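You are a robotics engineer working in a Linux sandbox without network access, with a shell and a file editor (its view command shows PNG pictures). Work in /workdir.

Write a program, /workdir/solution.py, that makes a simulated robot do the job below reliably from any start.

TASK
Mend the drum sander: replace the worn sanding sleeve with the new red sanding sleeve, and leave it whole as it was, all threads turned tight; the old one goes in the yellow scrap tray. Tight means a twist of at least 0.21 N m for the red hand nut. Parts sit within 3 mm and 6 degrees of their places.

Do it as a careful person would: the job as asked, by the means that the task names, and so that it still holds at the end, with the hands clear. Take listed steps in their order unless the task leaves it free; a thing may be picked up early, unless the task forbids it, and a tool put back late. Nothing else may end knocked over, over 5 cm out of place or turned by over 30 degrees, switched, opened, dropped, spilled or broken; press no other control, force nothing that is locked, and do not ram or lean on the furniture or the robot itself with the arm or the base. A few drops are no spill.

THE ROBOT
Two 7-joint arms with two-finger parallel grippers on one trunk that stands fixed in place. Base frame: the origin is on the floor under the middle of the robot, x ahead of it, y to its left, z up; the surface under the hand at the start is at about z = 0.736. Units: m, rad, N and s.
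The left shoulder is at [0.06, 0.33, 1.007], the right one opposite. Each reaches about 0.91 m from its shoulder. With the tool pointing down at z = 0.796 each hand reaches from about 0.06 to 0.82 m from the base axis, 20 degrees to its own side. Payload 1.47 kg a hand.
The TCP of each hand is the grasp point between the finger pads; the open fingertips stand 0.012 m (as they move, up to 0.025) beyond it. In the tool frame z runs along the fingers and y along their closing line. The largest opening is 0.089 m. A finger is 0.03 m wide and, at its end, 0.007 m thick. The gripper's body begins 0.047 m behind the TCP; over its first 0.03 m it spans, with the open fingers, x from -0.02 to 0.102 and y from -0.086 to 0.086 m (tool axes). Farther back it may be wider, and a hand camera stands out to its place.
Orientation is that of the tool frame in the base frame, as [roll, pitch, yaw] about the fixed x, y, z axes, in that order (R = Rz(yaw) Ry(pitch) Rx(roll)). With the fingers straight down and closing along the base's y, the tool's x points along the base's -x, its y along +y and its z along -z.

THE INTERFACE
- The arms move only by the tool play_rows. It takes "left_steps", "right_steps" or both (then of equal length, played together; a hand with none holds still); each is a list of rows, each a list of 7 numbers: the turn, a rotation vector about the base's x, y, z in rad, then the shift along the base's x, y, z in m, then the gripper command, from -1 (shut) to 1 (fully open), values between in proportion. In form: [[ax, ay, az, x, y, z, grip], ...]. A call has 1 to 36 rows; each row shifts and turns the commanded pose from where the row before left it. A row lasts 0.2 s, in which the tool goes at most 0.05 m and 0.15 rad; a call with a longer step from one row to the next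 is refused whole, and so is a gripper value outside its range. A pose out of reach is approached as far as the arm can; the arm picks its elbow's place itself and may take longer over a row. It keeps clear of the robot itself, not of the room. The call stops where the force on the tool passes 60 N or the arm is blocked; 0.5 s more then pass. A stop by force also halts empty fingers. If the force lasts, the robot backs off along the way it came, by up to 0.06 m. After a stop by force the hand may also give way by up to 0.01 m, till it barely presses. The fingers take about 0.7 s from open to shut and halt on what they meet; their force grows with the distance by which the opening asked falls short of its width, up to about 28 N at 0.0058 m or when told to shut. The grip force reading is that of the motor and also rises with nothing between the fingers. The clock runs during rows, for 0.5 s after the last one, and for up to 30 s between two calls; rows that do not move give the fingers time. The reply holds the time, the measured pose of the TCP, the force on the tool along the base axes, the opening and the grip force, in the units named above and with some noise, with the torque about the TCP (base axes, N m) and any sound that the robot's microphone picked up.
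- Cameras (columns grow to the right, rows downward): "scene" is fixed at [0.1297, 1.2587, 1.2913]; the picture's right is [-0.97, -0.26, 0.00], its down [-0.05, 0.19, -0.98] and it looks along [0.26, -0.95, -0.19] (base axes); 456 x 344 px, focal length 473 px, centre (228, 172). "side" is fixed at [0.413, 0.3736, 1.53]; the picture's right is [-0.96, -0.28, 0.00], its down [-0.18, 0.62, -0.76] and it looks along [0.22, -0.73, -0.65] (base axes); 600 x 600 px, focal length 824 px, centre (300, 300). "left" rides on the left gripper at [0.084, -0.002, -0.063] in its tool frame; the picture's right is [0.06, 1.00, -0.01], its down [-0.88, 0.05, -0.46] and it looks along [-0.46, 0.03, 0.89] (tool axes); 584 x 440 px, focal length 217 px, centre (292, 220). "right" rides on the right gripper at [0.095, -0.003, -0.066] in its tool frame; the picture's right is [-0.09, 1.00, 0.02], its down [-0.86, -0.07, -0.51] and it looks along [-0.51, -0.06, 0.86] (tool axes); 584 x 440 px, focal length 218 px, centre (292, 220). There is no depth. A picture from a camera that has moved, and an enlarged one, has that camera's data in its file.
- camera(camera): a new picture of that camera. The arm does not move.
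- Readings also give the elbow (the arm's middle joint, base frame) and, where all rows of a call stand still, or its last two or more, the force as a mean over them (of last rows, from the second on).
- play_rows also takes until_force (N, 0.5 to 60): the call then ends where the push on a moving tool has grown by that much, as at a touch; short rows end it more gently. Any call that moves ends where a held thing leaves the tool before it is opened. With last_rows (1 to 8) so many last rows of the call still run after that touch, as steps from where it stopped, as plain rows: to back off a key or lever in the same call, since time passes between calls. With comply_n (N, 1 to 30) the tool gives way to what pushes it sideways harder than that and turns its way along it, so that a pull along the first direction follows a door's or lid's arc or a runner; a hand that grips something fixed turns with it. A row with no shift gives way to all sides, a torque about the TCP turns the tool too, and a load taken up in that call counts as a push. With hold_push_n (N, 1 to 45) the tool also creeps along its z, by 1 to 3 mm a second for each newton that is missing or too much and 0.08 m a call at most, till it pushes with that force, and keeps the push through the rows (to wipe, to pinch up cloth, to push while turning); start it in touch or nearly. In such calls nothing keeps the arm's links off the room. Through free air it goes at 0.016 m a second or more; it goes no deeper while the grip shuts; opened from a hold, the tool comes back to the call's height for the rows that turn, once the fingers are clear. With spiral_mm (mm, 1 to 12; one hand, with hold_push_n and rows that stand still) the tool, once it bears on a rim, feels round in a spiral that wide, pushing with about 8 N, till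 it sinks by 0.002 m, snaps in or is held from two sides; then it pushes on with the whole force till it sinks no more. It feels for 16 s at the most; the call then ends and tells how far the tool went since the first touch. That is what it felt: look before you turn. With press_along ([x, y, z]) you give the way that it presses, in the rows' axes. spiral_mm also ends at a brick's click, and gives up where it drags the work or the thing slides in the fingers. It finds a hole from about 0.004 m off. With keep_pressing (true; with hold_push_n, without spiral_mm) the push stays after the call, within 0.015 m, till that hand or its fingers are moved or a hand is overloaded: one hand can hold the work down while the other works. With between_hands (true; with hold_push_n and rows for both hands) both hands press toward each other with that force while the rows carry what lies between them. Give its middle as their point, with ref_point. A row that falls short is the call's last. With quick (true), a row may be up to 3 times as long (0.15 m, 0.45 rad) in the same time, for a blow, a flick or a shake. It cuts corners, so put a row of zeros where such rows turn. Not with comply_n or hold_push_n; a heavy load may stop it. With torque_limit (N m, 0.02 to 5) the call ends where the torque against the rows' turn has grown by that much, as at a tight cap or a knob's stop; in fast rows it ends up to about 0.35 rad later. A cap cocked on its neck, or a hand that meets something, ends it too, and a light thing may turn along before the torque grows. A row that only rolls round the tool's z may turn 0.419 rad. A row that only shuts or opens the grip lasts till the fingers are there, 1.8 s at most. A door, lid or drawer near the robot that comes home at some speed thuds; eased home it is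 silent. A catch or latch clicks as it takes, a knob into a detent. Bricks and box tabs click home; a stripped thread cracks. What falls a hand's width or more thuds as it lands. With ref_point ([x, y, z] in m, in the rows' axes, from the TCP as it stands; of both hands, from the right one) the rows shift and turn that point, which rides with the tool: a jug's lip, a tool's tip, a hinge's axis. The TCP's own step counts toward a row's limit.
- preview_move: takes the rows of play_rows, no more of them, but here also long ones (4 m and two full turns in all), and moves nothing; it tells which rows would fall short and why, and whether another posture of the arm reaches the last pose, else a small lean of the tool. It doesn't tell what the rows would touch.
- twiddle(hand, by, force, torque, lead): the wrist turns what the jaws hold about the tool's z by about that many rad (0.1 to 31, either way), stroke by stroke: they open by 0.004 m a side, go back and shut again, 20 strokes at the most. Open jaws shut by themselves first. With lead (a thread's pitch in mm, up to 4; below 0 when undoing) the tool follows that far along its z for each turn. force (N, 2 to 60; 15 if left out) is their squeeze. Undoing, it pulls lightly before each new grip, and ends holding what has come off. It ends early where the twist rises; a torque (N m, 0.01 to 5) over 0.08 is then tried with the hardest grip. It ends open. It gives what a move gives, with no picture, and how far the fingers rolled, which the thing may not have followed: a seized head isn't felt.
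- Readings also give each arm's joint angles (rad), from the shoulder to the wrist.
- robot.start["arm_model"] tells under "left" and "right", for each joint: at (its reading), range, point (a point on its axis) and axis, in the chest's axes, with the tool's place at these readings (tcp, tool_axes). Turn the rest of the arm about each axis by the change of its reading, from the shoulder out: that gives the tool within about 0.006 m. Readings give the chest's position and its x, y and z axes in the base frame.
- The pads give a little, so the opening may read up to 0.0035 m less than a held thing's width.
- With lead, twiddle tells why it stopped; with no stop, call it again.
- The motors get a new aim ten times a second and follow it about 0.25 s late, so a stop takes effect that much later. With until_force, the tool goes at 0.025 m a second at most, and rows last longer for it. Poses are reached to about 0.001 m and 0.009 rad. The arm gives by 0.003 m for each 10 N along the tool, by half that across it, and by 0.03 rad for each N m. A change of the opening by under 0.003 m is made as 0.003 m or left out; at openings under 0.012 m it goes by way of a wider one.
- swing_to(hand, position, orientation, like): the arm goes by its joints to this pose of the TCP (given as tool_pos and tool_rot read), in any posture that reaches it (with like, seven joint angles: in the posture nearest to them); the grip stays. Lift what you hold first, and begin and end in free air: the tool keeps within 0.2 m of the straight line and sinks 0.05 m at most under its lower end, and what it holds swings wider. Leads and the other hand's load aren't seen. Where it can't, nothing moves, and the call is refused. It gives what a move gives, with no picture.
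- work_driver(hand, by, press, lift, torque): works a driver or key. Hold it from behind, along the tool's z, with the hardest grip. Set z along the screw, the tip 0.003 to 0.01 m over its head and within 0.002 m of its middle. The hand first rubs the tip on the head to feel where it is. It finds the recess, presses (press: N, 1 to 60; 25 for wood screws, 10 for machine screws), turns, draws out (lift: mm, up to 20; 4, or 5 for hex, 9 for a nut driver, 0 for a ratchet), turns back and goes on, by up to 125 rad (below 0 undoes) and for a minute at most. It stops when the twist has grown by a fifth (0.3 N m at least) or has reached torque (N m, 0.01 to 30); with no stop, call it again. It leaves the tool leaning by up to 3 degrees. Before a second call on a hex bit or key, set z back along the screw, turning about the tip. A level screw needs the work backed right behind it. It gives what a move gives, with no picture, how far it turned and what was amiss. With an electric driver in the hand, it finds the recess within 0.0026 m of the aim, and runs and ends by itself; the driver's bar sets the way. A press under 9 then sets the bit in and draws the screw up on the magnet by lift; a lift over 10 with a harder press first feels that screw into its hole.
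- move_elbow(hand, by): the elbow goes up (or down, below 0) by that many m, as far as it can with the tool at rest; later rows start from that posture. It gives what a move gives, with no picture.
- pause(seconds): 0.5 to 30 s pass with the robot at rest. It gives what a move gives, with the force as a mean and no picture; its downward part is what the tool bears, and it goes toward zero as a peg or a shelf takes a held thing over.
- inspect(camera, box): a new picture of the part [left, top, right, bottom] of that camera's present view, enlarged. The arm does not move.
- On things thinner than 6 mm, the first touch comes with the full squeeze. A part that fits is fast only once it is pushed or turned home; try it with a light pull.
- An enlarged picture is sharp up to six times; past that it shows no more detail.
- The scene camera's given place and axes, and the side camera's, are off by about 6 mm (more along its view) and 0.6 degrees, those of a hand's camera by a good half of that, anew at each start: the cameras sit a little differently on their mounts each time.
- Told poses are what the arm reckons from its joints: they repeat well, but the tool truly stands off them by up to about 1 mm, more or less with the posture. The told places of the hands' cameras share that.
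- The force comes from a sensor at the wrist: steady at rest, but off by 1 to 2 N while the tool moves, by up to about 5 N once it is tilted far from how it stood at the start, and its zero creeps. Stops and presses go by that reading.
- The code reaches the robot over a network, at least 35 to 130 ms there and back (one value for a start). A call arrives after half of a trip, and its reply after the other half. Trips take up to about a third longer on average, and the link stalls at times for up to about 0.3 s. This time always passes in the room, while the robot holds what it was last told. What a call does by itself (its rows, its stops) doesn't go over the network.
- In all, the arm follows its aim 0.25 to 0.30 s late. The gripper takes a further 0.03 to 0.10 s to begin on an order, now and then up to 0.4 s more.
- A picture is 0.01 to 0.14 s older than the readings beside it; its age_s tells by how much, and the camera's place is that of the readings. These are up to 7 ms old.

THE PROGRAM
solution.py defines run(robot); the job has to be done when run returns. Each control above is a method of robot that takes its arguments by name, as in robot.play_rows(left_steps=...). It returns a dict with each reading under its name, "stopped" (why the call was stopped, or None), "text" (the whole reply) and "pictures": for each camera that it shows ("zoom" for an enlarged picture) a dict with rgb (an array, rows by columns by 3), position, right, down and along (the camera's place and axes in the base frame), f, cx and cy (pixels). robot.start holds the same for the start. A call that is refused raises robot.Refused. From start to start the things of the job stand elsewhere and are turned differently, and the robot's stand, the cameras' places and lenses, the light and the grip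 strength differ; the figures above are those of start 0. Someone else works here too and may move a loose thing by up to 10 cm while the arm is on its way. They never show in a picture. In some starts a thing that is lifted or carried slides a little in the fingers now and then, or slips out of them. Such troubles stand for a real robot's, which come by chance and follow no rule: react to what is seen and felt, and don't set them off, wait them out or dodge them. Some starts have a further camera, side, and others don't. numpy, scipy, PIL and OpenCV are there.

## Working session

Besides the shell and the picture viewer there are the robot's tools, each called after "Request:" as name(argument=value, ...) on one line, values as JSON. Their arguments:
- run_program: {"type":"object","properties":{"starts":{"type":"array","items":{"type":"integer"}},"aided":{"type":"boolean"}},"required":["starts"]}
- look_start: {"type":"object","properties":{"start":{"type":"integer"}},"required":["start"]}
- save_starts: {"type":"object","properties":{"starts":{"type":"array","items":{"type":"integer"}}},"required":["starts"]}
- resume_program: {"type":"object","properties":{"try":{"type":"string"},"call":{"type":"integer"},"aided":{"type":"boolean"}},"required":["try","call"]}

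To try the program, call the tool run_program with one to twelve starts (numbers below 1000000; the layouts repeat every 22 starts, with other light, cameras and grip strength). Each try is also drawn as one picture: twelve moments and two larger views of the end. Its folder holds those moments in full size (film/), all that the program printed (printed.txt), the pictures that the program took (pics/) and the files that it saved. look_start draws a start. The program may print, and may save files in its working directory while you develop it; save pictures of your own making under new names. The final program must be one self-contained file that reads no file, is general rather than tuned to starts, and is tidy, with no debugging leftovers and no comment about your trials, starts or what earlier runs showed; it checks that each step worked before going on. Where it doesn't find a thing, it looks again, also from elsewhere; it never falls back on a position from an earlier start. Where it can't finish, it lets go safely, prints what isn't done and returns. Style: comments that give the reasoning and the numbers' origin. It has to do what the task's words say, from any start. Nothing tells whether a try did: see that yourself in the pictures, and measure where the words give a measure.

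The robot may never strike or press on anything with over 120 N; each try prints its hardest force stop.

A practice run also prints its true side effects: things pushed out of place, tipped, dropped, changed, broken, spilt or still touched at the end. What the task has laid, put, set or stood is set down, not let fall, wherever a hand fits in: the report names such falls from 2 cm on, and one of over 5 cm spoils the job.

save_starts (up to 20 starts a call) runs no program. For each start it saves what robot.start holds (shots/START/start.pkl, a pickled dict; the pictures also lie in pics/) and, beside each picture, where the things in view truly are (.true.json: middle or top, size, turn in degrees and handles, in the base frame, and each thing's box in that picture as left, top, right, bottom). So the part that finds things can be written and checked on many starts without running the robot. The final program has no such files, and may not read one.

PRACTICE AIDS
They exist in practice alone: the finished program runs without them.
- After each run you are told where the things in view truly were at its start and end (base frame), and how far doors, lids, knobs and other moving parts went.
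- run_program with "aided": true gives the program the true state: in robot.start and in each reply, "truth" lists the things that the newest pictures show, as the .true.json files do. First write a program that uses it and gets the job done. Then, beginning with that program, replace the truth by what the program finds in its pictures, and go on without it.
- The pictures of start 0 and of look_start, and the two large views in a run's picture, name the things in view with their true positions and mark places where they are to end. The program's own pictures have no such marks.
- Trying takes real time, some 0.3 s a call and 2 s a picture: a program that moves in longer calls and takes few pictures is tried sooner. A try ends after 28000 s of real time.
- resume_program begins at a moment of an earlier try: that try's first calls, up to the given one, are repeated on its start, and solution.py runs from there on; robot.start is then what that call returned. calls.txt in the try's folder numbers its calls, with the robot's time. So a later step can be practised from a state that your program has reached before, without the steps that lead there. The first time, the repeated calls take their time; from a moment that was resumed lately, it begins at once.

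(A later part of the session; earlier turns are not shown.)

```bash
cd /workdir && cat src/a_head.py src/b_parts.py src/j_job.py
```

```text
"""Replace the worn sleeve of the drum sander.

The right arm does the work and its camera does the looking.  It surveys the
bench, undoes the hand nut, parks the parts that sit over the sleeve, stands
the worn sleeve in the scrap tray, slides the new one on, rebuilds the stack
and tightens the nut.  Each part is looked for just before it is taken,
measured in the fingers before it is fitted, and checked on its seat.

Units are m, rad and N unless a name or comment says otherwise.
"""
from collections import namedtuple
from contextlib import suppress
from itertools import product

import cv2
import numpy as np
from scipy import ndimage, optimize
from scipy.spatial.transform import Rotation

MM = 0.001
DEG = np.pi / 180
UP = np.array([0.0, 0.0, 1.0])
UPRIGHT = np.eye(3)


class Trouble(Exception):
    """A step did not work."""


class Dropped(Trouble):
    """The held part has left the fingers."""


class Missing(Trouble):
    """A search of the whole table did not turn the part up."""


class NoWay(Trouble):
    """The hand cannot get somewhere, and has stayed in free air."""


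# ------------------------------------------------------------------ geometry

def turn(vector):
    return Rotation.from_rotvec(vector).as_matrix()


def turn_between(start, end):
    return Rotation.from_matrix(end @ np.swapaxes(start, -1, -2)).as_rotvec()


def length(vectors):
    return np.linalg.norm(vectors, axis=-1)


def unit(vectors):
    return vectors / (length(vectors)[..., None] + 1e-12)


class Pose(namedtuple("Pose", "pos rot")):
    """A frame: its origin and its axes (columns) in the base frame."""

    def to_base(self, points):
        return np.asarray(points) @ self.rot.T + self.pos

    def to_own(self, points):
        return (np.asarray(points) - self.pos) @ self.rot

    def shifted(self, shift):
        return Pose(self.pos + shift, self.rot)

    def turned(self, vector, pivot):
        rot = turn(vector)
        return Pose(pivot + rot @ (self.pos - pivot), rot @ self.rot)

    def carried(self, before, after):
        """This frame after the frame it rides on went from before to after."""
        return Pose(after.to_base(before.to_own(self.pos)),
                    after.rot @ before.rot.T @ self.rot)


def stacked(poses):
    """Many poses as one whose fields have a leading axis."""
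    return Pose(*map(np.array, zip(*poses)))


def heading_of(rot):
    """The compass direction of the camera's side of a tool."""
    return np.arctan2(rot[0, 1], -rot[1, 1])


def lean_of(rot):
    """A tool's lean; over 0 where the camera's side is on top."""
    return np.arctan2(rot[2, 0], -rot[2, 2])


def wrapped(angle):
    return (angle + np.pi) % (2 * np.pi) - np.pi


def between(start, end, share):
    return Pose(start.pos + share * (end.pos - start.pos),
                turn(share * turn_between(start.rot, end.rot)) @ start.rot)


def line(start, end, step=0.04):
    """Poses after start up to end, each within the limits of one row."""
    count = 1 + int(max(length(end.pos - start.pos) / step, length(turn_between(start.rot, end.rot)) / 0.14))
    return [between(start, end, share) for share in np.arange(1, count + 1) / count]


def attitude(heading, lean=0.0):
    """Tool axes with the camera toward heading and the closing line level.

    The hand leans away from the camera's side, so the camera comes on top.
    """
    down = np.diag([1.0, -1.0, -1.0])
    return turn(heading * UP) @ turn([0, -lean, 0]) @ down


# --------------------------------------------------------------- the gripper

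WIDEST = 0.089
FINGER_HALF_WIDTH = 0.015


def fingertip(opening):
    """How far the tips stand beyond the TCP.

    The fingers ride on 55 mm links, which gives the 12 mm (open) to 25 mm
    (shut) of the data sheet.
    """
    across = 0.0355 - (WIDEST - opening) / 2
    return np.sqrt(0.055 ** 2 - across ** 2) - 0.030


def fingers_hide(points, eye, opening):
    """Which points (tool frame) a finger, its link or the palm hides."""
    half, tip = opening / 2, fingertip(opening)
    boxes = [((-0.016, half + 0.0007, -0.030), (0.016, half + 0.012, tip + MM)),
             ((-0.020, half + 0.003, -0.050), (0.020, half + 0.030, tip - 0.028)),
             ((-0.022, 0.0, -0.090), (0.022, 0.090, -0.044))]
    hidden = np.zeros(len(points), bool)
    for mirror in ([1, 1, 1], [1, -1, 1]):
        origin, ray = eye * mirror, (points - eye) * mirror + 1e-9
        for low, high in boxes:
            one, other = (low - origin) / ray, (high - origin) / ray
            enter = np.minimum(one, other).max(axis=1)
            leave = np.maximum(one, other).min(axis=1)
            hidden |= (enter < leave) & (enter < 1) & (leave > 0)
    return hidden


# ----------------------------------------------------------------- the parts

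# A ring of a turned part, in mm: outer and bore radius, lower and upper face
# over the part's foot, middle, and whether its edges show sharply.
Ring = namedtuple("Ring", "radius bore foot top x y sharp", defaults=(0, 0, True))

# Sizes were measured in enlarged pictures and with the fingers.  They hold at
# scale 1; the scale of the sander at hand is measured on it.
NUT = [Ring(12.4, 6.2, 0, 7.5), Ring(17.0, 6.4, 7.5, 22.0)] + [
    Ring(5.85, 0, 7.5, 22.0, 16.15 * np.cos(k * 60 * DEG), 16.15 * np.sin(k * 60 * DEG))
    for k in range(6)]
WASHER = [Ring(16.9, 8.55, 0, 5.1)]
WHEEL = [Ring(18.05, 8.5, 18.0, 34.6), Ring(28.35, 8.5, 1.0, 18.0),
         Ring(50.0, 8.5, 0, 17.5, sharp=False)]
SPACER = [Ring(13.55, 8.55, 0, 20.1)]
FLANGE = [Ring(29.2, 8.55, 0, 7.9)]
SLEEVE = [Ring(27.8, 25.75, 0, 59.8)]
DRUM = [Ring(25.1, 0, 0, 61.1), Ring(29.2, 0, -7.9, 0, sharp=False)]  # with the flange under it

# An upright cylinder that the hand has to keep out of.
Post = namedtuple("Post", "x y foot top radius")


class Square(namedtuple("Square", "middle yaw half")):
    """The outline of the base plate or the tray, at the height of its top."""

    def margin(self, point):
        """How far inside the outline a point lies."""
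        return self.half - abs((point - self.middle) @ turn(self.yaw * UP))[:2].max()

    def posts(self, solid):
        side = np.linspace([self.half, -self.half, 0], [self.half, self.half, 0], 10, False)
        rim = self.middle + np.vstack([side @ turn((self.yaw + k * 90 * DEG) * UP).T for k in range(4)])
        core = [Post(*self.middle[:2], 0.0, self.middle[2], self.half)] if solid else []
        return core + [Post(x, y, 0.0, top, 0.0) for x, y, top in rim]


class Part:
    """A turned part: its shape, and the pose of the middle of its foot.

    While it is lost, pose tells only where to begin looking.
    """

    def __init__(self, name, rings, scale=1.0, pose=None):
        self.name, self.rings, self.scale, self.pose = name, rings, scale, pose
        self.lost = pose is None

    def at(self, pose, scale=None):
        """The same part, supposed elsewhere."""
        return type(self)(self.name, self.rings, scale or self.scale, pose)

    def found_at(self, pose):
        self.pose, self.lost = pose, False

    def resting(self, spot, rot):
        """The same part so turned, with its middle over a spot that it lies on."""
        part = self.at(Pose(spot, rot))
        return self.at(part.pose.shifted(spot - np.r_[part.middle[:2], part.lowest]))

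    def spins(self):
        """The part as it may be turned about its axis, where that shows."""
        return [self.at(self.pose.turned(angle * DEG * self.axis, self.middle))
                for angle in (range(-30, 30, 10) if self.rings is NUT else [0])]

    @property
    def mm(self):
        return self.scale * MM

    @property
    def height(self):
        return max(ring.top for ring in self.rings) * self.mm

    @property
    def radius(self):
        return max(ring.radius + np.hypot(ring.x, ring.y) for ring in self.rings) * self.mm

    @property
    def axis(self):
        return self.pose.rot[:, 2]

    @property
    def middle(self):
        return self.pose.pos + self.axis * self.height / 2

    @property
    def tilt(self):
        return np.arccos(np.clip(self.axis[2], -1, 1))

    @property
    def lies_flat(self):
        return abs(self.axis[2]) > np.cos(8 * DEG)

    @property
    def lowest(self):
        return self.pose.pos[2] + self.mm * min(
            self.pose.rot[2] @ [ring.x, ring.y, face] - ring.radius * np.sin(self.tilt)
            for ring in self.rings for face in (ring.foot, ring.top))

    def posts(self):
        """Upright cylinders round the part's rings."""
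        flat, steep, posts = abs(self.axis[2]), np.sin(self.tilt), []
        for ring in self.rings:
            radius, half = ring.radius * self.mm, (ring.top - ring.foot) / 2 * self.mm
            x, y, z = self.pose.to_base(np.multiply([ring.x, ring.y, ring.foot], self.mm) + half * UP)
            reach = flat * half + steep * radius
            posts.append(Post(x, y, z - reach, z + reach, np.hypot(radius, steep * half)))
        return posts

    def _cuts(self, starts, ends):
        """Which lines (own frame, mm) run through the part's material."""
        ray = ends - starts + 1e-9
        flat = ray[:, :2]
        cut = np.zeros(len(starts), bool)
        for ring in self.rings:
            off = starts[:, :2] - [ring.x, ring.y]
            faces = ([[ring.foot], [ring.top]] - starts[:, 2]) / ray[:, 2]
            enter, leave = np.clip(np.sort(faces, axis=0), 0, 1)
            nearest = np.clip(-(off * flat).sum(1) / (flat ** 2).sum(1), enter, leave)
            near, first, last = (length(off + flat * k[:, None]) for k in (nearest, enter, leave))
            cut |= (leave > enter) & (near < ring.radius) & (np.maximum(first, last) > ring.bore)
        return cut

    def hides(self, points, eye):
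        return self._cuts(self.pose.to_own(points) / self.mm, self.pose.to_own(eye) / self.mm)

    def share_inside(self, other):
        circle = np.exp(1j * np.arange(12) * 30 * DEG)
        core = self.pose.to_base(self.mm * np.array(
            [[ring.x + spot.real, ring.y + spot.imag, (ring.foot + ring.top) / 2]
             for ring in self.rings[:3] for spot in circle * (ring.radius + ring.bore) / 2]))
        return other.hides(core, core + 1e-5).mean()

    def clashes(self, others):
        """Whether it would take up the same room as one of the others."""
        return any(max(self.share_inside(other), other.share_inside(self)) > 0.2 for other in others)

    def edges(self, eye, spacing=1.5):
        """Points (own frame, mm) and tangents of the edges seen from eye."""
        eye = self.pose.to_own(eye) / self.mm
        points, tangents, outward = [], [], []

        def add(ring, radius, angles, heights, side, face):
            angles, heights = np.broadcast_arrays(angles, heights)
            radial = np.c_[np.cos(angles), np.sin(angles), 0 * angles]
            points.append(radius * radial + [ring.x, ring.y, 0] + np.outer(heights, UP))
            tangents.append(np.cross(UP, radial) if face else UP + 0 * radial)
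            outward.append(side * radial + face * UP)

        for ring in self.rings:
            if not ring.sharp:
                continue
            for radius, side in ((ring.radius, 1), (ring.bore, -1)):
                angles = np.linspace(0, 2 * np.pi, int(2 * np.pi * radius / spacing), False)
                add(ring, radius, angles, ring.top, side, 1)
                add(ring, radius, angles, ring.foot, side, -1)
            off = eye[:2] - [ring.x, ring.y]
            if length(off) > 1.5 * ring.radius:
                heights = np.arange(ring.foot + spacing, ring.top, spacing)
                for way in (1, -1):
                    graze = np.arctan2(off[1], off[0]) + way * np.arccos(ring.radius / length(off))
                    add(ring, ring.radius, graze, heights, 1, 0)
        points, tangents, outward = map(np.vstack, (points, tangents, outward))
        beside = points + 0.2 * outward
        buried = self._cuts(beside, points + 0.2 * outward * [1, 1, -1])
        shown = ~self._cuts(beside, eye) & ~buried
        return points[shown], tangents[shown]


class Fingers(Part):
    """The open fingers, as a part whose foot lies between their tips and
    whose one ring is the gap between them."""

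    # The straight edges of a finger's outline: the pad's end and far side, the
    # finger's back and end.  In mm along the tool's x, from the pad's face
    # outward, and from the tip; measured in enlarged pictures.
    LINES = np.array([[[-10.0, -0.1, -0.8], [10.0, -0.1, -0.8]], [[-14.3, -0.2, -5.0], [-14.3, -0.2, -32.0]],
                      [[15.2, 6.9, -3.0], [15.2, 6.9, -14.0]], [[15.3, 3.0, -1.5], [15.3, 6.3, -1.5]]])

    def edges(self, eye, spacing=None):
        lines = self.LINES + [0, self.rings[0].radius, 0]
        starts, ends = np.swapaxes(np.vstack([lines, lines * [1, -1, 1]]), 0, 1)
        return np.linspace(starts, ends, 12).reshape(-1, 3), np.tile(unit(ends - starts), (12, 1))


# ------------------------------------------------------------------- the job

TIGHT = 0.33  # N m: the 0.21 asked for, and a margin for friction and the sensor


class Job(Handler):
    """The nut, and the order of the work."""

    def __init__(self, robot):
        super().__init__(robot)
        self.steps = [("take off", name, self.park)
                      for name in ("hand nut", "washer", "brush wheel", "spacer", "flange")]
        self.steps.append(("scrap", "worn sleeve", self.scrap))
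        self.steps += [("put on", name, self.mount)
                       for name in ("new sleeve", "flange", "spacer", "brush wheel", "washer")]
        self.steps.append(("screw on", "hand nut", self.screw_on))

    def stroke_range(self):
        """The lean, and the headings between which the hand can swing on the nut."""
        headings = bearing(self.spindle.middle) + np.arange(-130, 131, 10) * DEG
        nut, best = self.nut.at(Pose(self.seat(self.nut), UPRIGHT)), (0, 0, 0, 0)
        for lean in np.arange(0, 22, 3) * DEG:
            tools = [self.grip_pose(nut, heading, lean) for heading in headings]
            free = self.planner.merits(tools, 0.04, 0.06, self.posts(but_at=nut.middle)) > 0.008
            for span in ndimage.find_objects(ndimage.label(free)[0]):
                first, last = headings[span][[0, -1]]
                best = max(best, ((last - first + DEG) // (60 * DEG), -lean, first, last))
        if not best[0]:
            raise Trouble("there is no room to turn the nut")
        return -best[1], best[2], best[3]

    def measure_sander(self):
        """Fix axis, heights and scale from close by, and from several sides."""
        lean, first, last = self.stroke_range()
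        nut, wheel, views = self.nut, self.parts["brush wheel"], []
        self.arm.set_fingers(WIDEST)
        for heading in np.linspace(last, first, 3):
            self.go_to_best([self.grip_pose(nut, heading, lean)], lift=0.035, work=nut.middle)
            views.append(self.camera.look_closely(nut.pose.pos, 0.05))
        guesses = [guess for rise in np.arange(-4, 5) * MM
                   for guess in nut.at(nut.pose.shifted(rise * UP)).spins()]
        nut, nut_match = fit(best_guess(guesses, views, grid(3 * MM, MM)), views,
                             [0.003] * 3 + [0, 0, 0.2, 0.03])
        guesses = [wheel.at(Pose(nut.pose.pos - drop * UP, UPRIGHT), nut.scale)
                   for drop in np.arange(35, 47) * MM]
        wheel, wheel_match = fit(best_guess(guesses, views, grid(MM, MM), [nut]), views,
                                 [0.003] * 3 + [0, 0, 0, 0.03], [nut])
        if min(nut_match, wheel_match) < 0.4:
            raise Trouble("the sander does not look as expected")
        scale = (nut.scale + wheel.scale) / 2
        self.bench.table = wheel.pose.pos[2] - HANDLING[wheel.name].seat * scale * MM
        self.nut.found_at(nut.pose)
        self.place_sander(np.r_[nut.pose.pos[:2], self.bench.table], scale)
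        self.plate = self.plate._replace(half=scale * PLATE_HALF)
        self.parts["new sleeve"].pose.pos[2] = self.bench.table

    def sight_nut(self):
        """Measure how high the nut sits on the spindle, and how it is turned."""
        nut = self.nut
        view = self.camera.look_closely(nut.middle, 0.045)
        centred = Pose(np.r_[self.spindle.middle[:2], nut.pose.pos[2]], turn(self.across_flats(0) * UP))
        guess = best_guess(nut.at(centred).spins(), [view], np.outer(np.arange(-8, 9) * MM, UP))
        found, match = fit(guess, [view], [0.0001, 0.0001, 0.003, 0, 0, 0.2, 0])
        if match < 0.3:
            nut.lost = True
            raise Trouble("it is not to be seen on the spindle")
        nut.pose = Pose(np.r_[centred.pos[:2], found.pose.pos[2]], found.pose.rot)

    def steps_to(self, heading, step=0.3):
        """Even steps of the hand's turn; only an upright hand may take long ones."""
        angle = heading - heading_of(self.arm.aim.rot)
        count = int(abs(angle) / min(step, 0.14 if abs(self.arm.aim.rot[:2, 2]).max() > 1e-3 else 0.4)) + 1
        return [angle / count] * count

    def twist(self, steps, **options):
        """Turn the nut row by row (anticlockwise from above is positive),
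        and follow its thread; returns why that stopped early, if it did."""
        aim = self.arm.aim
        return self.arm.play([aim.turned(angle * UP, self.spindle.middle).shifted(PITCH * angle / (2 * np.pi) * UP)
                              for angle in np.cumsum(steps)], **options)

    def torque(self):
        """The torque on the hand about the spindle; a nut resisting tightening gives over 0."""
        arm = self.arm
        return (arm.moment + np.cross(arm.tool.pos - self.spindle.middle, arm.force))[2]

    def regrip_nut(self, heading, rounding, lean):
        """Let go of the nut, swing round it to about a heading and take it
        again.  Returns the torque reading of the free hand there."""
        arm, nut = self.arm, self.nut
        if self.hold:
            self.let_go()
        self.sight_nut()
        steps = [0] + self.steps_to(self.across_flats(heading, rounding)) + [0]
        headings = heading_of(arm.aim.rot) + np.cumsum(steps)
        if arm.play([self.grip_pose(nut, passed, lean) for passed in headings]):
            raise Trouble("the hand cannot swing round the nut")
        if length(arm.tool.pos - arm.aim.pos) > MM:
            arm.settle(arm.aim)
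        zero = self.torque()
        self.grasp(nut)
        return zero

    def reach_round_nut(self, heading, lean):
        """Bring the open fingers down on both sides of the nut."""
        arm, nut = self.arm, self.nut
        arm.set_fingers(self.opening_for(nut))
        tool = self.go_to_best([self.grip_pose(nut, heading, lean)], lift=0.025, work=nut.middle)
        arm.settle(tool.shifted(0.025 * UP))
        self.come_down_on(nut, tool)

    def undo_nut(self):
        """Unscrew the nut and lift it off."""
        arm, nut = self.arm, self.nut
        lean, first, last = self.stroke_range()
        self.reach_round_nut(first, lean)
        turned = 0.0
        while turned < 2 * np.pi * 0.022 / PITCH:
            self.regrip_nut(first - DEG, np.ceil, lean)
            steps = self.steps_to(last)
            if self.twist(steps):
                raise Trouble("it does not turn")
            turned += max(sum(steps), 0.5)
            # The thread lets go some 5 mm under the spindle's end; from well
            # before that, a light pull tries whether the nut is free.
            if self.load.pose.pos[2] > self.spindle_top - 0.011:
                aim = arm.aim
                if not arm.feel(aim.pos[2] + 0.006, force=4):
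                    return self.rise(self.lift_for(self.load))
                arm.play([aim])
        raise Trouble("it does not come off its thread")

    def tighten(self, heading, zero):
        """Turn on in steps so small that the twist overshoots little, though
        it rises steeply at the end; tells whether the nut came tight."""
        for _ in range(4):
            missing = TIGHT - (self.torque() - zero)
            if missing < 0.05 or self.twist(self.steps_to(heading, 0.01)[:36], torque_limit=missing):
                break
        # That stop relaxes the arm, so the twist is built up again and read at rest.
        for _ in range(8):
            if self.torque() - zero > TIGHT:
                return True
            self.twist([-0.008, 0, 0])
        return False

    def screw_on(self, nut):
        """Start the held nut on the thread, run it down and tighten it."""
        arm, seat = self.arm, self.seat(nut)
        lean, first, last = self.stroke_range()
        self.carry_over(seat)
        self.line_up()
        # It sinks 5 mm over the spindle's end before the thread begins.
        self.lower_load(self.spindle_top - 0.012, force=4)
        if self.load.pose.pos[2] > self.spindle_top - 0.0025:
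            arm.feel_round(6)
            self.lower_load(self.spindle_top - 0.012, force=4)
        if abs(lean_of(arm.aim.rot) - lean) > 3 * DEG:
            self.let_go()
            self.rise(0.025)
            self.reach_round_nut(last, lean)

        turned, snug = 0.0, False
        while turned < 2 * np.pi * 0.019 / PITCH:
            zero = self.regrip_nut(last + DEG, np.floor, lean)
            if snug and self.tighten(first, zero):
                break
            # A millimetre's lead presses it onto the thread with 3 N.
            arm.aim = arm.aim.shifted(-MM * UP)
            near = self.load.pose.pos[2] < seat[2] + 0.004
            before = heading_of(arm.aim.rot)
            stop = self.twist(self.steps_to(first, 0.08 if near else 0.3), torque_limit=0.1)
            snug = stop or self.torque() - zero > 0.08
            turned += max(before - heading_of(arm.aim.rot), 1.0)
        else:
            raise Trouble("it does not take to the thread")
        self.let_go()
        self.sight_nut()
        self.rise(0.025)
        if not self.is_seated(nut):
            raise Trouble("it came tight elsewhere than on its seat")

    def transfer(self, part, put):
        """Take a part and put it somewhere, and try anew after a mishap.

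        A part that has fallen over or sits badly in the fingers is first
        stood on a free spot, as upright as the hand can turn it.
        """
        self.tried, failures, searches = [], 0, 0
        for _ in range(15):
            try:
                if not self.hold:
                    if part.lost:
                        self.seek(part)
                    if put == self.mount and self.is_seated(part):
                        return None
                    if part is self.nut and self.on_spindle(part.middle):
                        self.undo_nut()
                    else:
                        self.take(part)
                    failures = 0
                self.measure_load()
                if put == self.park or self.well_held() and failures < 2:
                    return put(part)
                self.park(part)
            except Missing:
                searches += 1
                if searches == 3:
                    raise Trouble(f"the {part.name} is nowhere to be seen") from None
            except Trouble as trouble:
                print(f"{part.name}: {trouble}; trying again")
                failures += 1
                self.back_off(part, isinstance(trouble, Dropped), give_up=failures > 2)
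        raise Trouble(f"the {part.name} could not be moved")

    def back_off(self, part, dropped, give_up):
        """After a mishap, get the hand up into free air.  What it cannot or
        should not keep, it first stands on whatever is below."""
        arm = self.arm
        try:
            if self.hold and not dropped:
                if not give_up and not arm.feel(arm.tool.pos[2] + max(0, self.lift_at(self.load.pose.pos)), 8):
                    return
                self.lower_load(self.bench.table - 0.02, force=3)
        except Trouble as trouble:
            print(f"{part.name}: {trouble}")
        part.lost = part.lost or give_up or bool(self.hold)
        if self.hold:
            self.let_go()
        arm.set_fingers(self.opening_for(part))
        at_sander = length((arm.tool.pos - self.spindle.middle)[:2]) < 0.04
        height = self.spindle_top + 0.04 if at_sander else self.bench.table + 0.11
        if arm.tool.pos[2] < height:
            arm.feel(height, 10)

    def mend(self):
        left = Arm(self.robot, "left")
        left.go(Pose(np.array([0.28, 0.48, 1.2]), left.tool.rot))
        for offset in ([0, 0, 0], [-0.03, 0.03, 0.01], [-0.06, 0.01, -0.02]):
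            try:
                self.survey(offset)
                self.measure_sander()
                break
            except Trouble as trouble:
                print(f"{trouble}; looking again from elsewhere")
                self.withdraw()
        else:
            raise Trouble("the things of the job were not found")
        while self.steps:
            _, name, put = self.steps[0]
            self.transfer(self.parts[name], put)
            self.steps.pop(0)

    def withdraw(self):
        """Put down what is held, and take the hand up out of the way."""
        if self.hold:
            self.back_off(self.load, dropped=False, give_up=True)
        if self.planner:
            self.go_to_best([self.camera.tool_for([0.55, y, 1.2]) for y in (-0.1, 0.0, 0.1)])


def run(robot):
    job = Job(robot)
    for stage in (job.mend, job.withdraw):
        try:
            stage()
        except Trouble as trouble:
            print(f"Stopped: {trouble}.")
    if job.steps:
        print("Not done: " + ", ".join(f"{verb} the {name}" for verb, name, _ in job.steps) + ".")
    else:
        print("The new sleeve is on, the nut is tight and the old sleeve is in the tray.")
```

Request:
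run_program(starts=[100,101,102,103,104,105,106,107,108,109,110])

```text
start 100: the program ran to its end; ended at 855 s after 469 calls; force stops 0; side effects: none; picture: runs/019_start100/film.png
truly, at the start (base frame, m): steel flange middle [0.667, -0.118, 0.767], turned -93.0 degrees; steel flange middle [0.667, -0.118, 0.834], turned -93.0 degrees; brass spacer middle [0.667, -0.118, 0.848], turned -93.0 degrees; small brush wheel middle [0.667, -0.118, 0.875], turned -93.0 degrees; thick washer middle [0.667, -0.119, 0.895], turned -93.0 degrees; red sanding sleeve middle [0.617, -0.211, 0.77], turned -114.0 degrees; red hand nut middle [0.667, -0.118, 0.909], turned -93.0 degrees; worn sanding sleeve middle [0.667, -0.118, 0.8], turned -93.0 degrees; yellow scrap tray top [0.655, -0.413, 0.745], turned -98.0 degrees; water bottle middle [0.674, 0.105, 0.804], turned -136.0 degrees
truly, at the end (base frame, m): steel flange middle [0.667, -0.118, 0.767], turned -93.0 degrees; steel flange middle [0.667, -0.118, 0.834], turned -92.0 degrees; brass spacer middle [0.667, -0.118, 0.848], turned -107.0 degrees; small brush wheel middle [0.667, -0.118, 0.875], turned -102.0 degrees; thick washer middle [0.668, -0.118, 0.895], turned -92.0 degrees; red sanding sleeve middle [0.668, -0.118, 0.8], turned -106.0 degrees; red hand nut middle [0.667, -0.118, 0.909], turned 13.0 degrees; worn sanding sleeve middle [0.655, -0.412, 0.774], turned -121.0 degrees; yellow scrap tray top [0.655, -0.413, 0.745], turned -98.0 degrees; water bottle middle [0.674, 0.105, 0.804], turned -136.0 degrees
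brush wheel: the fingers did not get it; trying again
The new sleeve is on, the nut is tight and the old sleeve is in the tray.

start 101: the program ran to its end; ended at 925 s after 501 calls; force stops 0; side effects: none; picture: runs/019_start101/film.png
truly, at the start (base frame, m): steel flange middle [0.676, -0.189, 0.757], turned -88.0 degrees; steel flange middle [0.676, -0.189, 0.824], turned -88.0 degrees; small brush wheel middle [0.676, -0.189, 0.864], turned -88.0 degrees; thick washer middle [0.676, -0.189, 0.883], turned -88.0 degrees; red sanding sleeve middle [0.577, -0.22, 0.76], turned 13.0 degrees; red hand nut middle [0.676, -0.189, 0.897], turned 16.0 degrees; worn sanding sleeve middle [0.676, -0.189, 0.79], turned -88.0 degrees; yellow scrap tray top [0.666, -0.472, 0.735], turned -88.0 degrees; small spray bottle middle [0.444, -0.4, 0.844], turned 118.0 degrees
truly, at the end (base frame, m): steel flange middle [0.676, -0.189, 0.757], turned -88.0 degrees; steel flange middle [0.675, -0.189, 0.824], turned -90.0 degrees; small brush wheel middle [0.676, -0.189, 0.864], turned -75.0 degrees; thick washer middle [0.676, -0.189, 0.883], turned -16.0 degrees; red sanding sleeve middle [0.676, -0.188, 0.79], turned 14.0 degrees; red hand nut middle [0.676, -0.189, 0.897], turned 176.0 degrees; worn sanding sleeve middle [0.668, -0.473, 0.764], turned 141.0 degrees; yellow scrap tray top [0.666, -0.472, 0.735], turned -88.0 degrees; wood stain tin middle [0.603, 0.038, 0.79], turned 32.0 degrees; small spray bottle middle [0.444, -0.4, 0.844], turned 118.0 degrees
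brush wheel: it slipped out of the fingers; trying again
washer: the fingers did not get it; trying again
The new sleeve is on, the nut is tight and the old sleeve is in the tray.

start 102: the program ran to its end; ended at 983 s after 540 calls; force stops 0; side effects: none; picture: runs/019_start102/film.png
truly, at the start (base frame, m): steel flange middle [0.696, -0.214, 0.755], turned -92.0 degrees; steel flange middle [0.696, -0.214, 0.818], turned -92.0 degrees; brass spacer middle [0.696, -0.214, 0.832], turned -92.0 degrees; small brush wheel middle [0.696, -0.214, 0.857], turned -92.0 degrees; thick washer middle [0.696, -0.214, 0.875], turned -92.0 degrees; red sanding sleeve middle [0.527, -0.221, 0.758], turned -113.0 degrees; red hand nut middle [0.696, -0.214, 0.89], turned -115.0 degrees; worn sanding sleeve middle [0.696, -0.214, 0.786], turned -92.0 degrees; yellow scrap tray top [0.691, -0.507, 0.735], turned -89.0 degrees
truly, at the end (base frame, m): steel flange middle [0.696, -0.214, 0.755], turned -92.0 degrees; steel flange middle [0.696, -0.214, 0.818], turned -163.0 degrees; brass spacer middle [0.697, -0.214, 0.832], turned -125.0 degrees; small brush wheel middle [0.696, -0.214, 0.857], turned -93.0 degrees; thick washer middle [0.696, -0.214, 0.875], turned -97.0 degrees; red sanding sleeve middle [0.697, -0.214, 0.786], turned -114.0 degrees; red hand nut middle [0.696, -0.214, 0.888], turned 17.0 degrees; worn sanding sleeve middle [0.692, -0.506, 0.762], turned -117.0 degrees; yellow scrap tray top [0.695, -0.508, 0.735], turned -89.0 degrees
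flange: it slipped out of the fingers; trying again
spacer: it slipped out of the fingers; trying again
washer: it slipped out of the fingers; trying again
The new sleeve is on, the nut is tight and the old sleeve is in the tray.

start 103: the program ran to its end; ended at 861 s after 491 calls; force stops 0; side effects: none; picture: runs/019_start103/film.png
truly, at the start (base frame, m): steel flange middle [0.663, -0.1, 0.764], turned -96.0 degrees; steel flange middle [0.663, -0.1, 0.829], turned -96.0 degrees; brass spacer middle [0.663, -0.1, 0.843], turned -96.0 degrees; small brush wheel middle [0.663, -0.1, 0.868], turned -96.0 degrees; thick washer middle [0.663, -0.1, 0.887], turned -96.0 degrees; red sanding sleeve middle [0.5, -0.224, 0.768], turned 75.0 degrees; red hand nut middle [0.663, -0.1, 0.901], turned -96.0 degrees; worn sanding sleeve middle [0.663, -0.1, 0.796], turned -96.0 degrees; yellow scrap tray top [0.642, -0.351, 0.743], turned -79.0 degrees; glue bottle middle [0.412, -0.425, 0.827], turned -23.0 degrees
truly, at the end (base frame, m): steel flange middle [0.663, -0.099, 0.764], turned -95.0 degrees; steel flange middle [0.663, -0.099, 0.829], turned -95.0 degrees; brass spacer middle [0.663, -0.1, 0.843], turned -96.0 degrees; small brush wheel middle [0.662, -0.099, 0.868], turned -95.0 degrees; thick washer middle [0.663, -0.1, 0.887], turned -95.0 degrees; red sanding sleeve middle [0.663, -0.099, 0.796], turned 83.0 degrees; red hand nut middle [0.663, -0.1, 0.901], turned -144.0 degrees; worn sanding sleeve middle [0.643, -0.351, 0.772], turned -133.0 degrees; yellow scrap tray top [0.642, -0.351, 0.743], turned -79.0 degrees; short silver stud middle [0.65, 0.347, 0.754], turned -96.0 degrees
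The new sleeve is on, the nut is tight and the old sleeve is in the tray.

start 104: the program ran to its end; ended at 863 s after 490 calls; force stops 0; side effects: none; picture: runs/019_start104/film.png
truly, at the start (base frame, m): steel flange middle [0.657, -0.172, 0.762], turned -93.0 degrees; steel flange middle [0.657, -0.172, 0.828], turned -93.0 degrees; small brush wheel middle [0.657, -0.172, 0.869], turned -93.0 degrees; thick washer middle [0.657, -0.172, 0.888], turned -93.0 degrees; red sanding sleeve middle [0.582, -0.078, 0.765], turned -33.0 degrees; red hand nut middle [0.657, -0.172, 0.902], turned -93.0 degrees; worn sanding sleeve middle [0.657, -0.172, 0.795], turned -93.0 degrees; yellow scrap tray top [0.658, -0.425, 0.74], turned -90.0 degrees; water bottle middle [0.431, -0.351, 0.799], turned 119.0 degrees
truly, at the end (base frame, m): steel flange middle [0.658, -0.172, 0.762], turned -93.0 degrees; steel flange middle [0.658, -0.172, 0.828], turned -94.0 degrees; small brush wheel middle [0.657, -0.172, 0.869], turned -93.0 degrees; thick washer middle [0.658, -0.172, 0.888], turned -78.0 degrees; red sanding sleeve middle [0.658, -0.171, 0.795], turned -29.0 degrees; red hand nut middle [0.657, -0.172, 0.902], turned -152.0 degrees; worn sanding sleeve middle [0.657, -0.424, 0.769], turned -162.0 degrees; yellow scrap tray top [0.658, -0.425, 0.74], turned -90.0 degrees; water bottle middle [0.431, -0.351, 0.799], turned 119.0 degrees; leaflet middle [0.86, -0.152, 0.862], turned -95.0 degrees
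The new sleeve is on, the nut is tight and the old sleeve is in the tray.

start 105: the program ran to its end; ended at 877 s after 480 calls; force stops 0; side effects: none; picture: runs/019_start105/film.png
truly, at the start (base frame, m): steel flange middle [0.645, -0.027, 0.772], turned -91.0 degrees; steel flange middle [0.645, -0.027, 0.835], turned -91.0 degrees; small brush wheel middle [0.645, -0.027, 0.874], turned -91.0 degrees; thick washer middle [0.645, -0.027, 0.892], turned -91.0 degrees; red sanding sleeve middle [0.65, 0.084, 0.775], turned 5.0 degrees; red hand nut middle [0.645, -0.027, 0.905], turned -91.0 degrees; worn sanding sleeve middle [0.645, -0.027, 0.803], turned -91.0 degrees; yellow scrap tray top [0.614, -0.294, 0.752], turned -100.0 degrees
truly, at the end (base frame, m): steel flange middle [0.645, -0.027, 0.772], turned -91.0 degrees; steel flange middle [0.645, -0.027, 0.835], turned -87.0 degrees; small brush wheel middle [0.645, -0.027, 0.874], turned -90.0 degrees; thick washer middle [0.645, -0.027, 0.892], turned -90.0 degrees; red sanding sleeve middle [0.645, -0.027, 0.803], turned 75.0 degrees; red hand nut middle [0.645, -0.027, 0.905], turned 179.0 degrees; worn sanding sleeve middle [0.615, -0.293, 0.779], turned -115.0 degrees; yellow scrap tray top [0.614, -0.294, 0.752], turned -100.0 degrees; leaflet middle [0.843, 0.069, 0.887], turned -97.0 degrees
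brush wheel: the fingers did not get it; trying again
The new sleeve is on, the nut is tight and the old sleeve is in the tray.

start 106: the program ran to its end; ended at 1179 s after 660 calls; force stops 0; side effects: none; picture: runs/019_start106/film.png
truly, at the start (base frame, m): steel flange middle [0.671, -0.109, 0.774], turned -91.0 degrees; steel flange middle [0.671, -0.109, 0.842], turned -91.0 degrees; brass spacer middle [0.671, -0.109, 0.856], turned -91.0 degrees; small brush wheel middle [0.671, -0.109, 0.882], turned -91.0 degrees; thick washer middle [0.671, -0.109, 0.901], turned -91.0 degrees; red sanding sleeve middle [0.637, -0.204, 0.778], turned 83.0 degrees; red hand nut middle [0.671, -0.109, 0.916], turned 76.0 degrees; worn sanding sleeve middle [0.671, -0.109, 0.808], turned -91.0 degrees; yellow scrap tray top [0.582, -0.347, 0.753], turned -86.0 degrees; yellow scrap tray middle [0.582, -0.347, 0.763], turned -86.0 degrees
truly, at the end (base frame, m): steel flange middle [0.672, -0.109, 0.774], turned -91.0 degrees; steel flange middle [0.672, -0.109, 0.842], turned -91.0 degrees; brass spacer middle [0.671, -0.108, 0.856], turned 155.0 degrees; small brush wheel middle [0.671, -0.109, 0.882], turned -87.0 degrees; thick washer middle [0.672, -0.108, 0.901], turned -86.0 degrees; red sanding sleeve middle [0.672, -0.108, 0.808], turned 90.0 degrees; red hand nut middle [0.671, -0.109, 0.916], turned 153.0 degrees; worn sanding sleeve middle [0.582, -0.347, 0.782], turned -110.0 degrees; yellow scrap tray top [0.582, -0.347, 0.753], turned -86.0 degrees; yellow scrap tray middle [0.582, -0.347, 0.763], turned -86.0 degrees; leaflet middle [0.862, -0.218, 0.883], turned -92.0 degrees
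spacer: it slipped out of the fingers; trying again
The new sleeve is on, the nut is tight and the old sleeve is in the tray.

start 107: the program ran to its end; ended at 845 s after 461 calls; force stops 0; side effects: none; picture: runs/019_start107/film.png
truly, at the start (base frame, m): steel flange middle [0.673, -0.138, 0.769], turned -93.0 degrees; steel flange middle [0.673, -0.138, 0.832], turned -93.0 degrees; brass spacer middle [0.673, -0.138, 0.845], turned -93.0 degrees; small brush wheel middle [0.673, -0.138, 0.87], turned -93.0 degrees; thick washer middle [0.673, -0.138, 0.888], turned -93.0 degrees; red sanding sleeve middle [0.697, -0.248, 0.772], turned 168.0 degrees; red hand nut middle [0.673, -0.138, 0.903], turned 73.0 degrees; worn sanding sleeve middle [0.673, -0.138, 0.8], turned -93.0 degrees; yellow scrap tray top [0.634, -0.402, 0.749], turned -85.0 degrees
truly, at the end (base frame, m): steel flange middle [0.673, -0.138, 0.769], turned -82.0 degrees; steel flange middle [0.673, -0.138, 0.832], turned -88.0 degrees; brass spacer middle [0.674, -0.138, 0.845], turned -92.0 degrees; small brush wheel middle [0.673, -0.138, 0.87], turned -88.0 degrees; thick washer middle [0.674, -0.138, 0.888], turned -91.0 degrees; red sanding sleeve middle [0.673, -0.138, 0.8], turned 179.0 degrees; red hand nut middle [0.673, -0.138, 0.901], turned -113.0 degrees; worn sanding sleeve middle [0.635, -0.404, 0.776], turned -118.0 degrees; yellow scrap tray top [0.634, -0.402, 0.749], turned -85.0 degrees
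hand nut: the fingers did not get it; trying again
The new sleeve is on, the nut is tight and the old sleeve is in the tray.

start 108: the program ran to its end; ended at 852 s after 467 calls; force stops 0; side effects: none; picture: runs/019_start108/film.png
truly, at the start (base frame, m): steel flange middle [0.692, -0.29, 0.766], turned -104.0 degrees; steel flange middle [0.692, -0.29, 0.831], turned -104.0 degrees; small brush wheel middle [0.692, -0.29, 0.869], turned -104.0 degrees; thick washer middle [0.692, -0.29, 0.888], turned -104.0 degrees; red sanding sleeve middle [0.54, -0.275, 0.77], turned -131.0 degrees; red hand nut middle [0.692, -0.29, 0.901], turned -104.0 degrees; worn sanding sleeve middle [0.692, -0.29, 0.798], turned -104.0 degrees; yellow scrap tray top [0.593, -0.489, 0.745], turned -100.0 degrees; glue bottle middle [0.639, -0.108, 0.829], turned 150.0 degrees; yellow scrap tray middle [0.593, -0.489, 0.756], turned -100.0 degrees
truly, at the end (base frame, m): steel flange middle [0.692, -0.29, 0.766], turned -104.0 degrees; steel flange middle [0.692, -0.29, 0.831], turned -103.0 degrees; small brush wheel middle [0.691, -0.29, 0.869], turned -103.0 degrees; thick washer middle [0.692, -0.29, 0.888], turned -103.0 degrees; red sanding sleeve middle [0.693, -0.29, 0.798], turned -134.0 degrees; red hand nut middle [0.692, -0.29, 0.901], turned -37.0 degrees; worn sanding sleeve middle [0.592, -0.49, 0.773], turned -123.0 degrees; yellow scrap tray top [0.595, -0.489, 0.745], turned -100.0 degrees; glue bottle middle [0.639, -0.108, 0.829], turned 150.0 degrees
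The new sleeve is on, the nut is tight and the old sleeve is in the tray.

start 109: the program ran to its end; ended at 910 s after 503 calls; force stops 0; side effects: none; picture: runs/019_start109/film.png
truly, at the start (base frame, m): steel flange middle [0.692, -0.178, 0.756], turned -97.0 degrees; steel flange middle [0.692, -0.178, 0.821], turned -97.0 degrees; small brush wheel middle [0.692, -0.178, 0.86], turned -97.0 degrees; thick washer middle [0.692, -0.178, 0.878], turned -97.0 degrees; red sanding sleeve middle [0.667, -0.26, 0.759], turned -11.0 degrees; red hand nut middle [0.692, -0.178, 0.892], turned -97.0 degrees; worn sanding sleeve middle [0.692, -0.178, 0.788], turned -97.0 degrees; yellow scrap tray top [0.629, -0.448, 0.735], turned -91.0 degrees; water bottle middle [0.477, -0.285, 0.794], turned 146.0 degrees; small spray bottle middle [0.398, -0.517, 0.843], turned 112.0 degrees
truly, at the end (base frame, m): steel flange middle [0.693, -0.178, 0.756], turned -97.0 degrees; steel flange middle [0.693, -0.177, 0.821], turned -1.0 degrees; small brush wheel middle [0.692, -0.177, 0.86], turned -89.0 degrees; thick washer middle [0.693, -0.177, 0.878], turned -94.0 degrees; red sanding sleeve middle [0.693, -0.178, 0.788], turned -94.0 degrees; red hand nut middle [0.692, -0.178, 0.892], turned 169.0 degrees; worn sanding sleeve middle [0.627, -0.449, 0.763], turned 148.0 degrees; yellow scrap tray top [0.63, -0.448, 0.735], turned -91.0 degrees; water bottle middle [0.477, -0.285, 0.794], turned 146.0 degrees
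brush wheel: it slipped out of the fingers; trying again
flange: the fingers did not get it; trying again
The new sleeve is on, the nut is tight and the old sleeve is in the tray.

start 110: the program ran to its end; ended at 1807 s after 1089 calls; force stops 0; side effects: none; picture: runs/019_start110/film.png
truly, at the start (base frame, m): steel flange middle [0.677, -0.186, 0.762], turned -91.0 degrees; steel flange middle [0.677, -0.186, 0.829], turned -91.0 degrees; small brush wheel middle [0.677, -0.186, 0.87], turned -91.0 degrees; thick washer middle [0.677, -0.186, 0.889], turned -91.0 degrees; red sanding sleeve middle [0.508, -0.223, 0.766], turned -110.0 degrees; red hand nut middle [0.677, -0.186, 0.907], turned -129.0 degrees; worn sanding sleeve middle [0.677, -0.186, 0.795], turned -91.0 degrees; yellow scrap tray top [0.651, -0.458, 0.74], turned -93.0 degrees; short silver stud middle [0.63, 0.258, 0.752], turned -91.0 degrees
truly, at the end (base frame, m): steel flange middle [0.677, -0.185, 0.762], turned -99.0 degrees; rubber drum middle [0.677, -0.185, 0.796], turned -100.0 degrees; steel flange middle [0.662, -0.197, 0.853], turned -82.0 degrees; brass spacer middle [0.672, -0.32, 0.746], turned -104.0 degrees; small brush wheel middle [0.571, 0.01, 0.753], turned -71.0 degrees; thick washer middle [0.582, -0.31, 0.739], turned -102.0 degrees; red sanding sleeve middle [0.677, -0.185, 0.795], turned -118.0 degrees; red hand nut middle [0.541, -0.1, 0.747], turned -154.0 degrees; worn sanding sleeve middle [0.65, -0.458, 0.77], turned -116.0 degrees; yellow scrap tray top [0.651, -0.458, 0.74], turned -93.0 degrees
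flange: it slipped out of the fingers; trying again
flange: the fingers met something on the way down; trying again
flange: the fingers met something on the way down; trying again
flange: the fingers met something on the way down; trying again
flange: it is not where it was; trying again
flange: it is not where it was; trying again
flange: it is not where it was; trying again
flange: it is not where it was; trying again
flange: it is not where it was; trying again
flange: the fingers met something on the way down; trying again
flange: it is not where it was; trying again
flange: it is not where it was; trying again
flange: it is not where it was; trying again
Stopped: the flange could not be moved.
Not done: put on the flange, put on the spacer, put on the brush wheel, put on the washer, screw on the hand nut.
```

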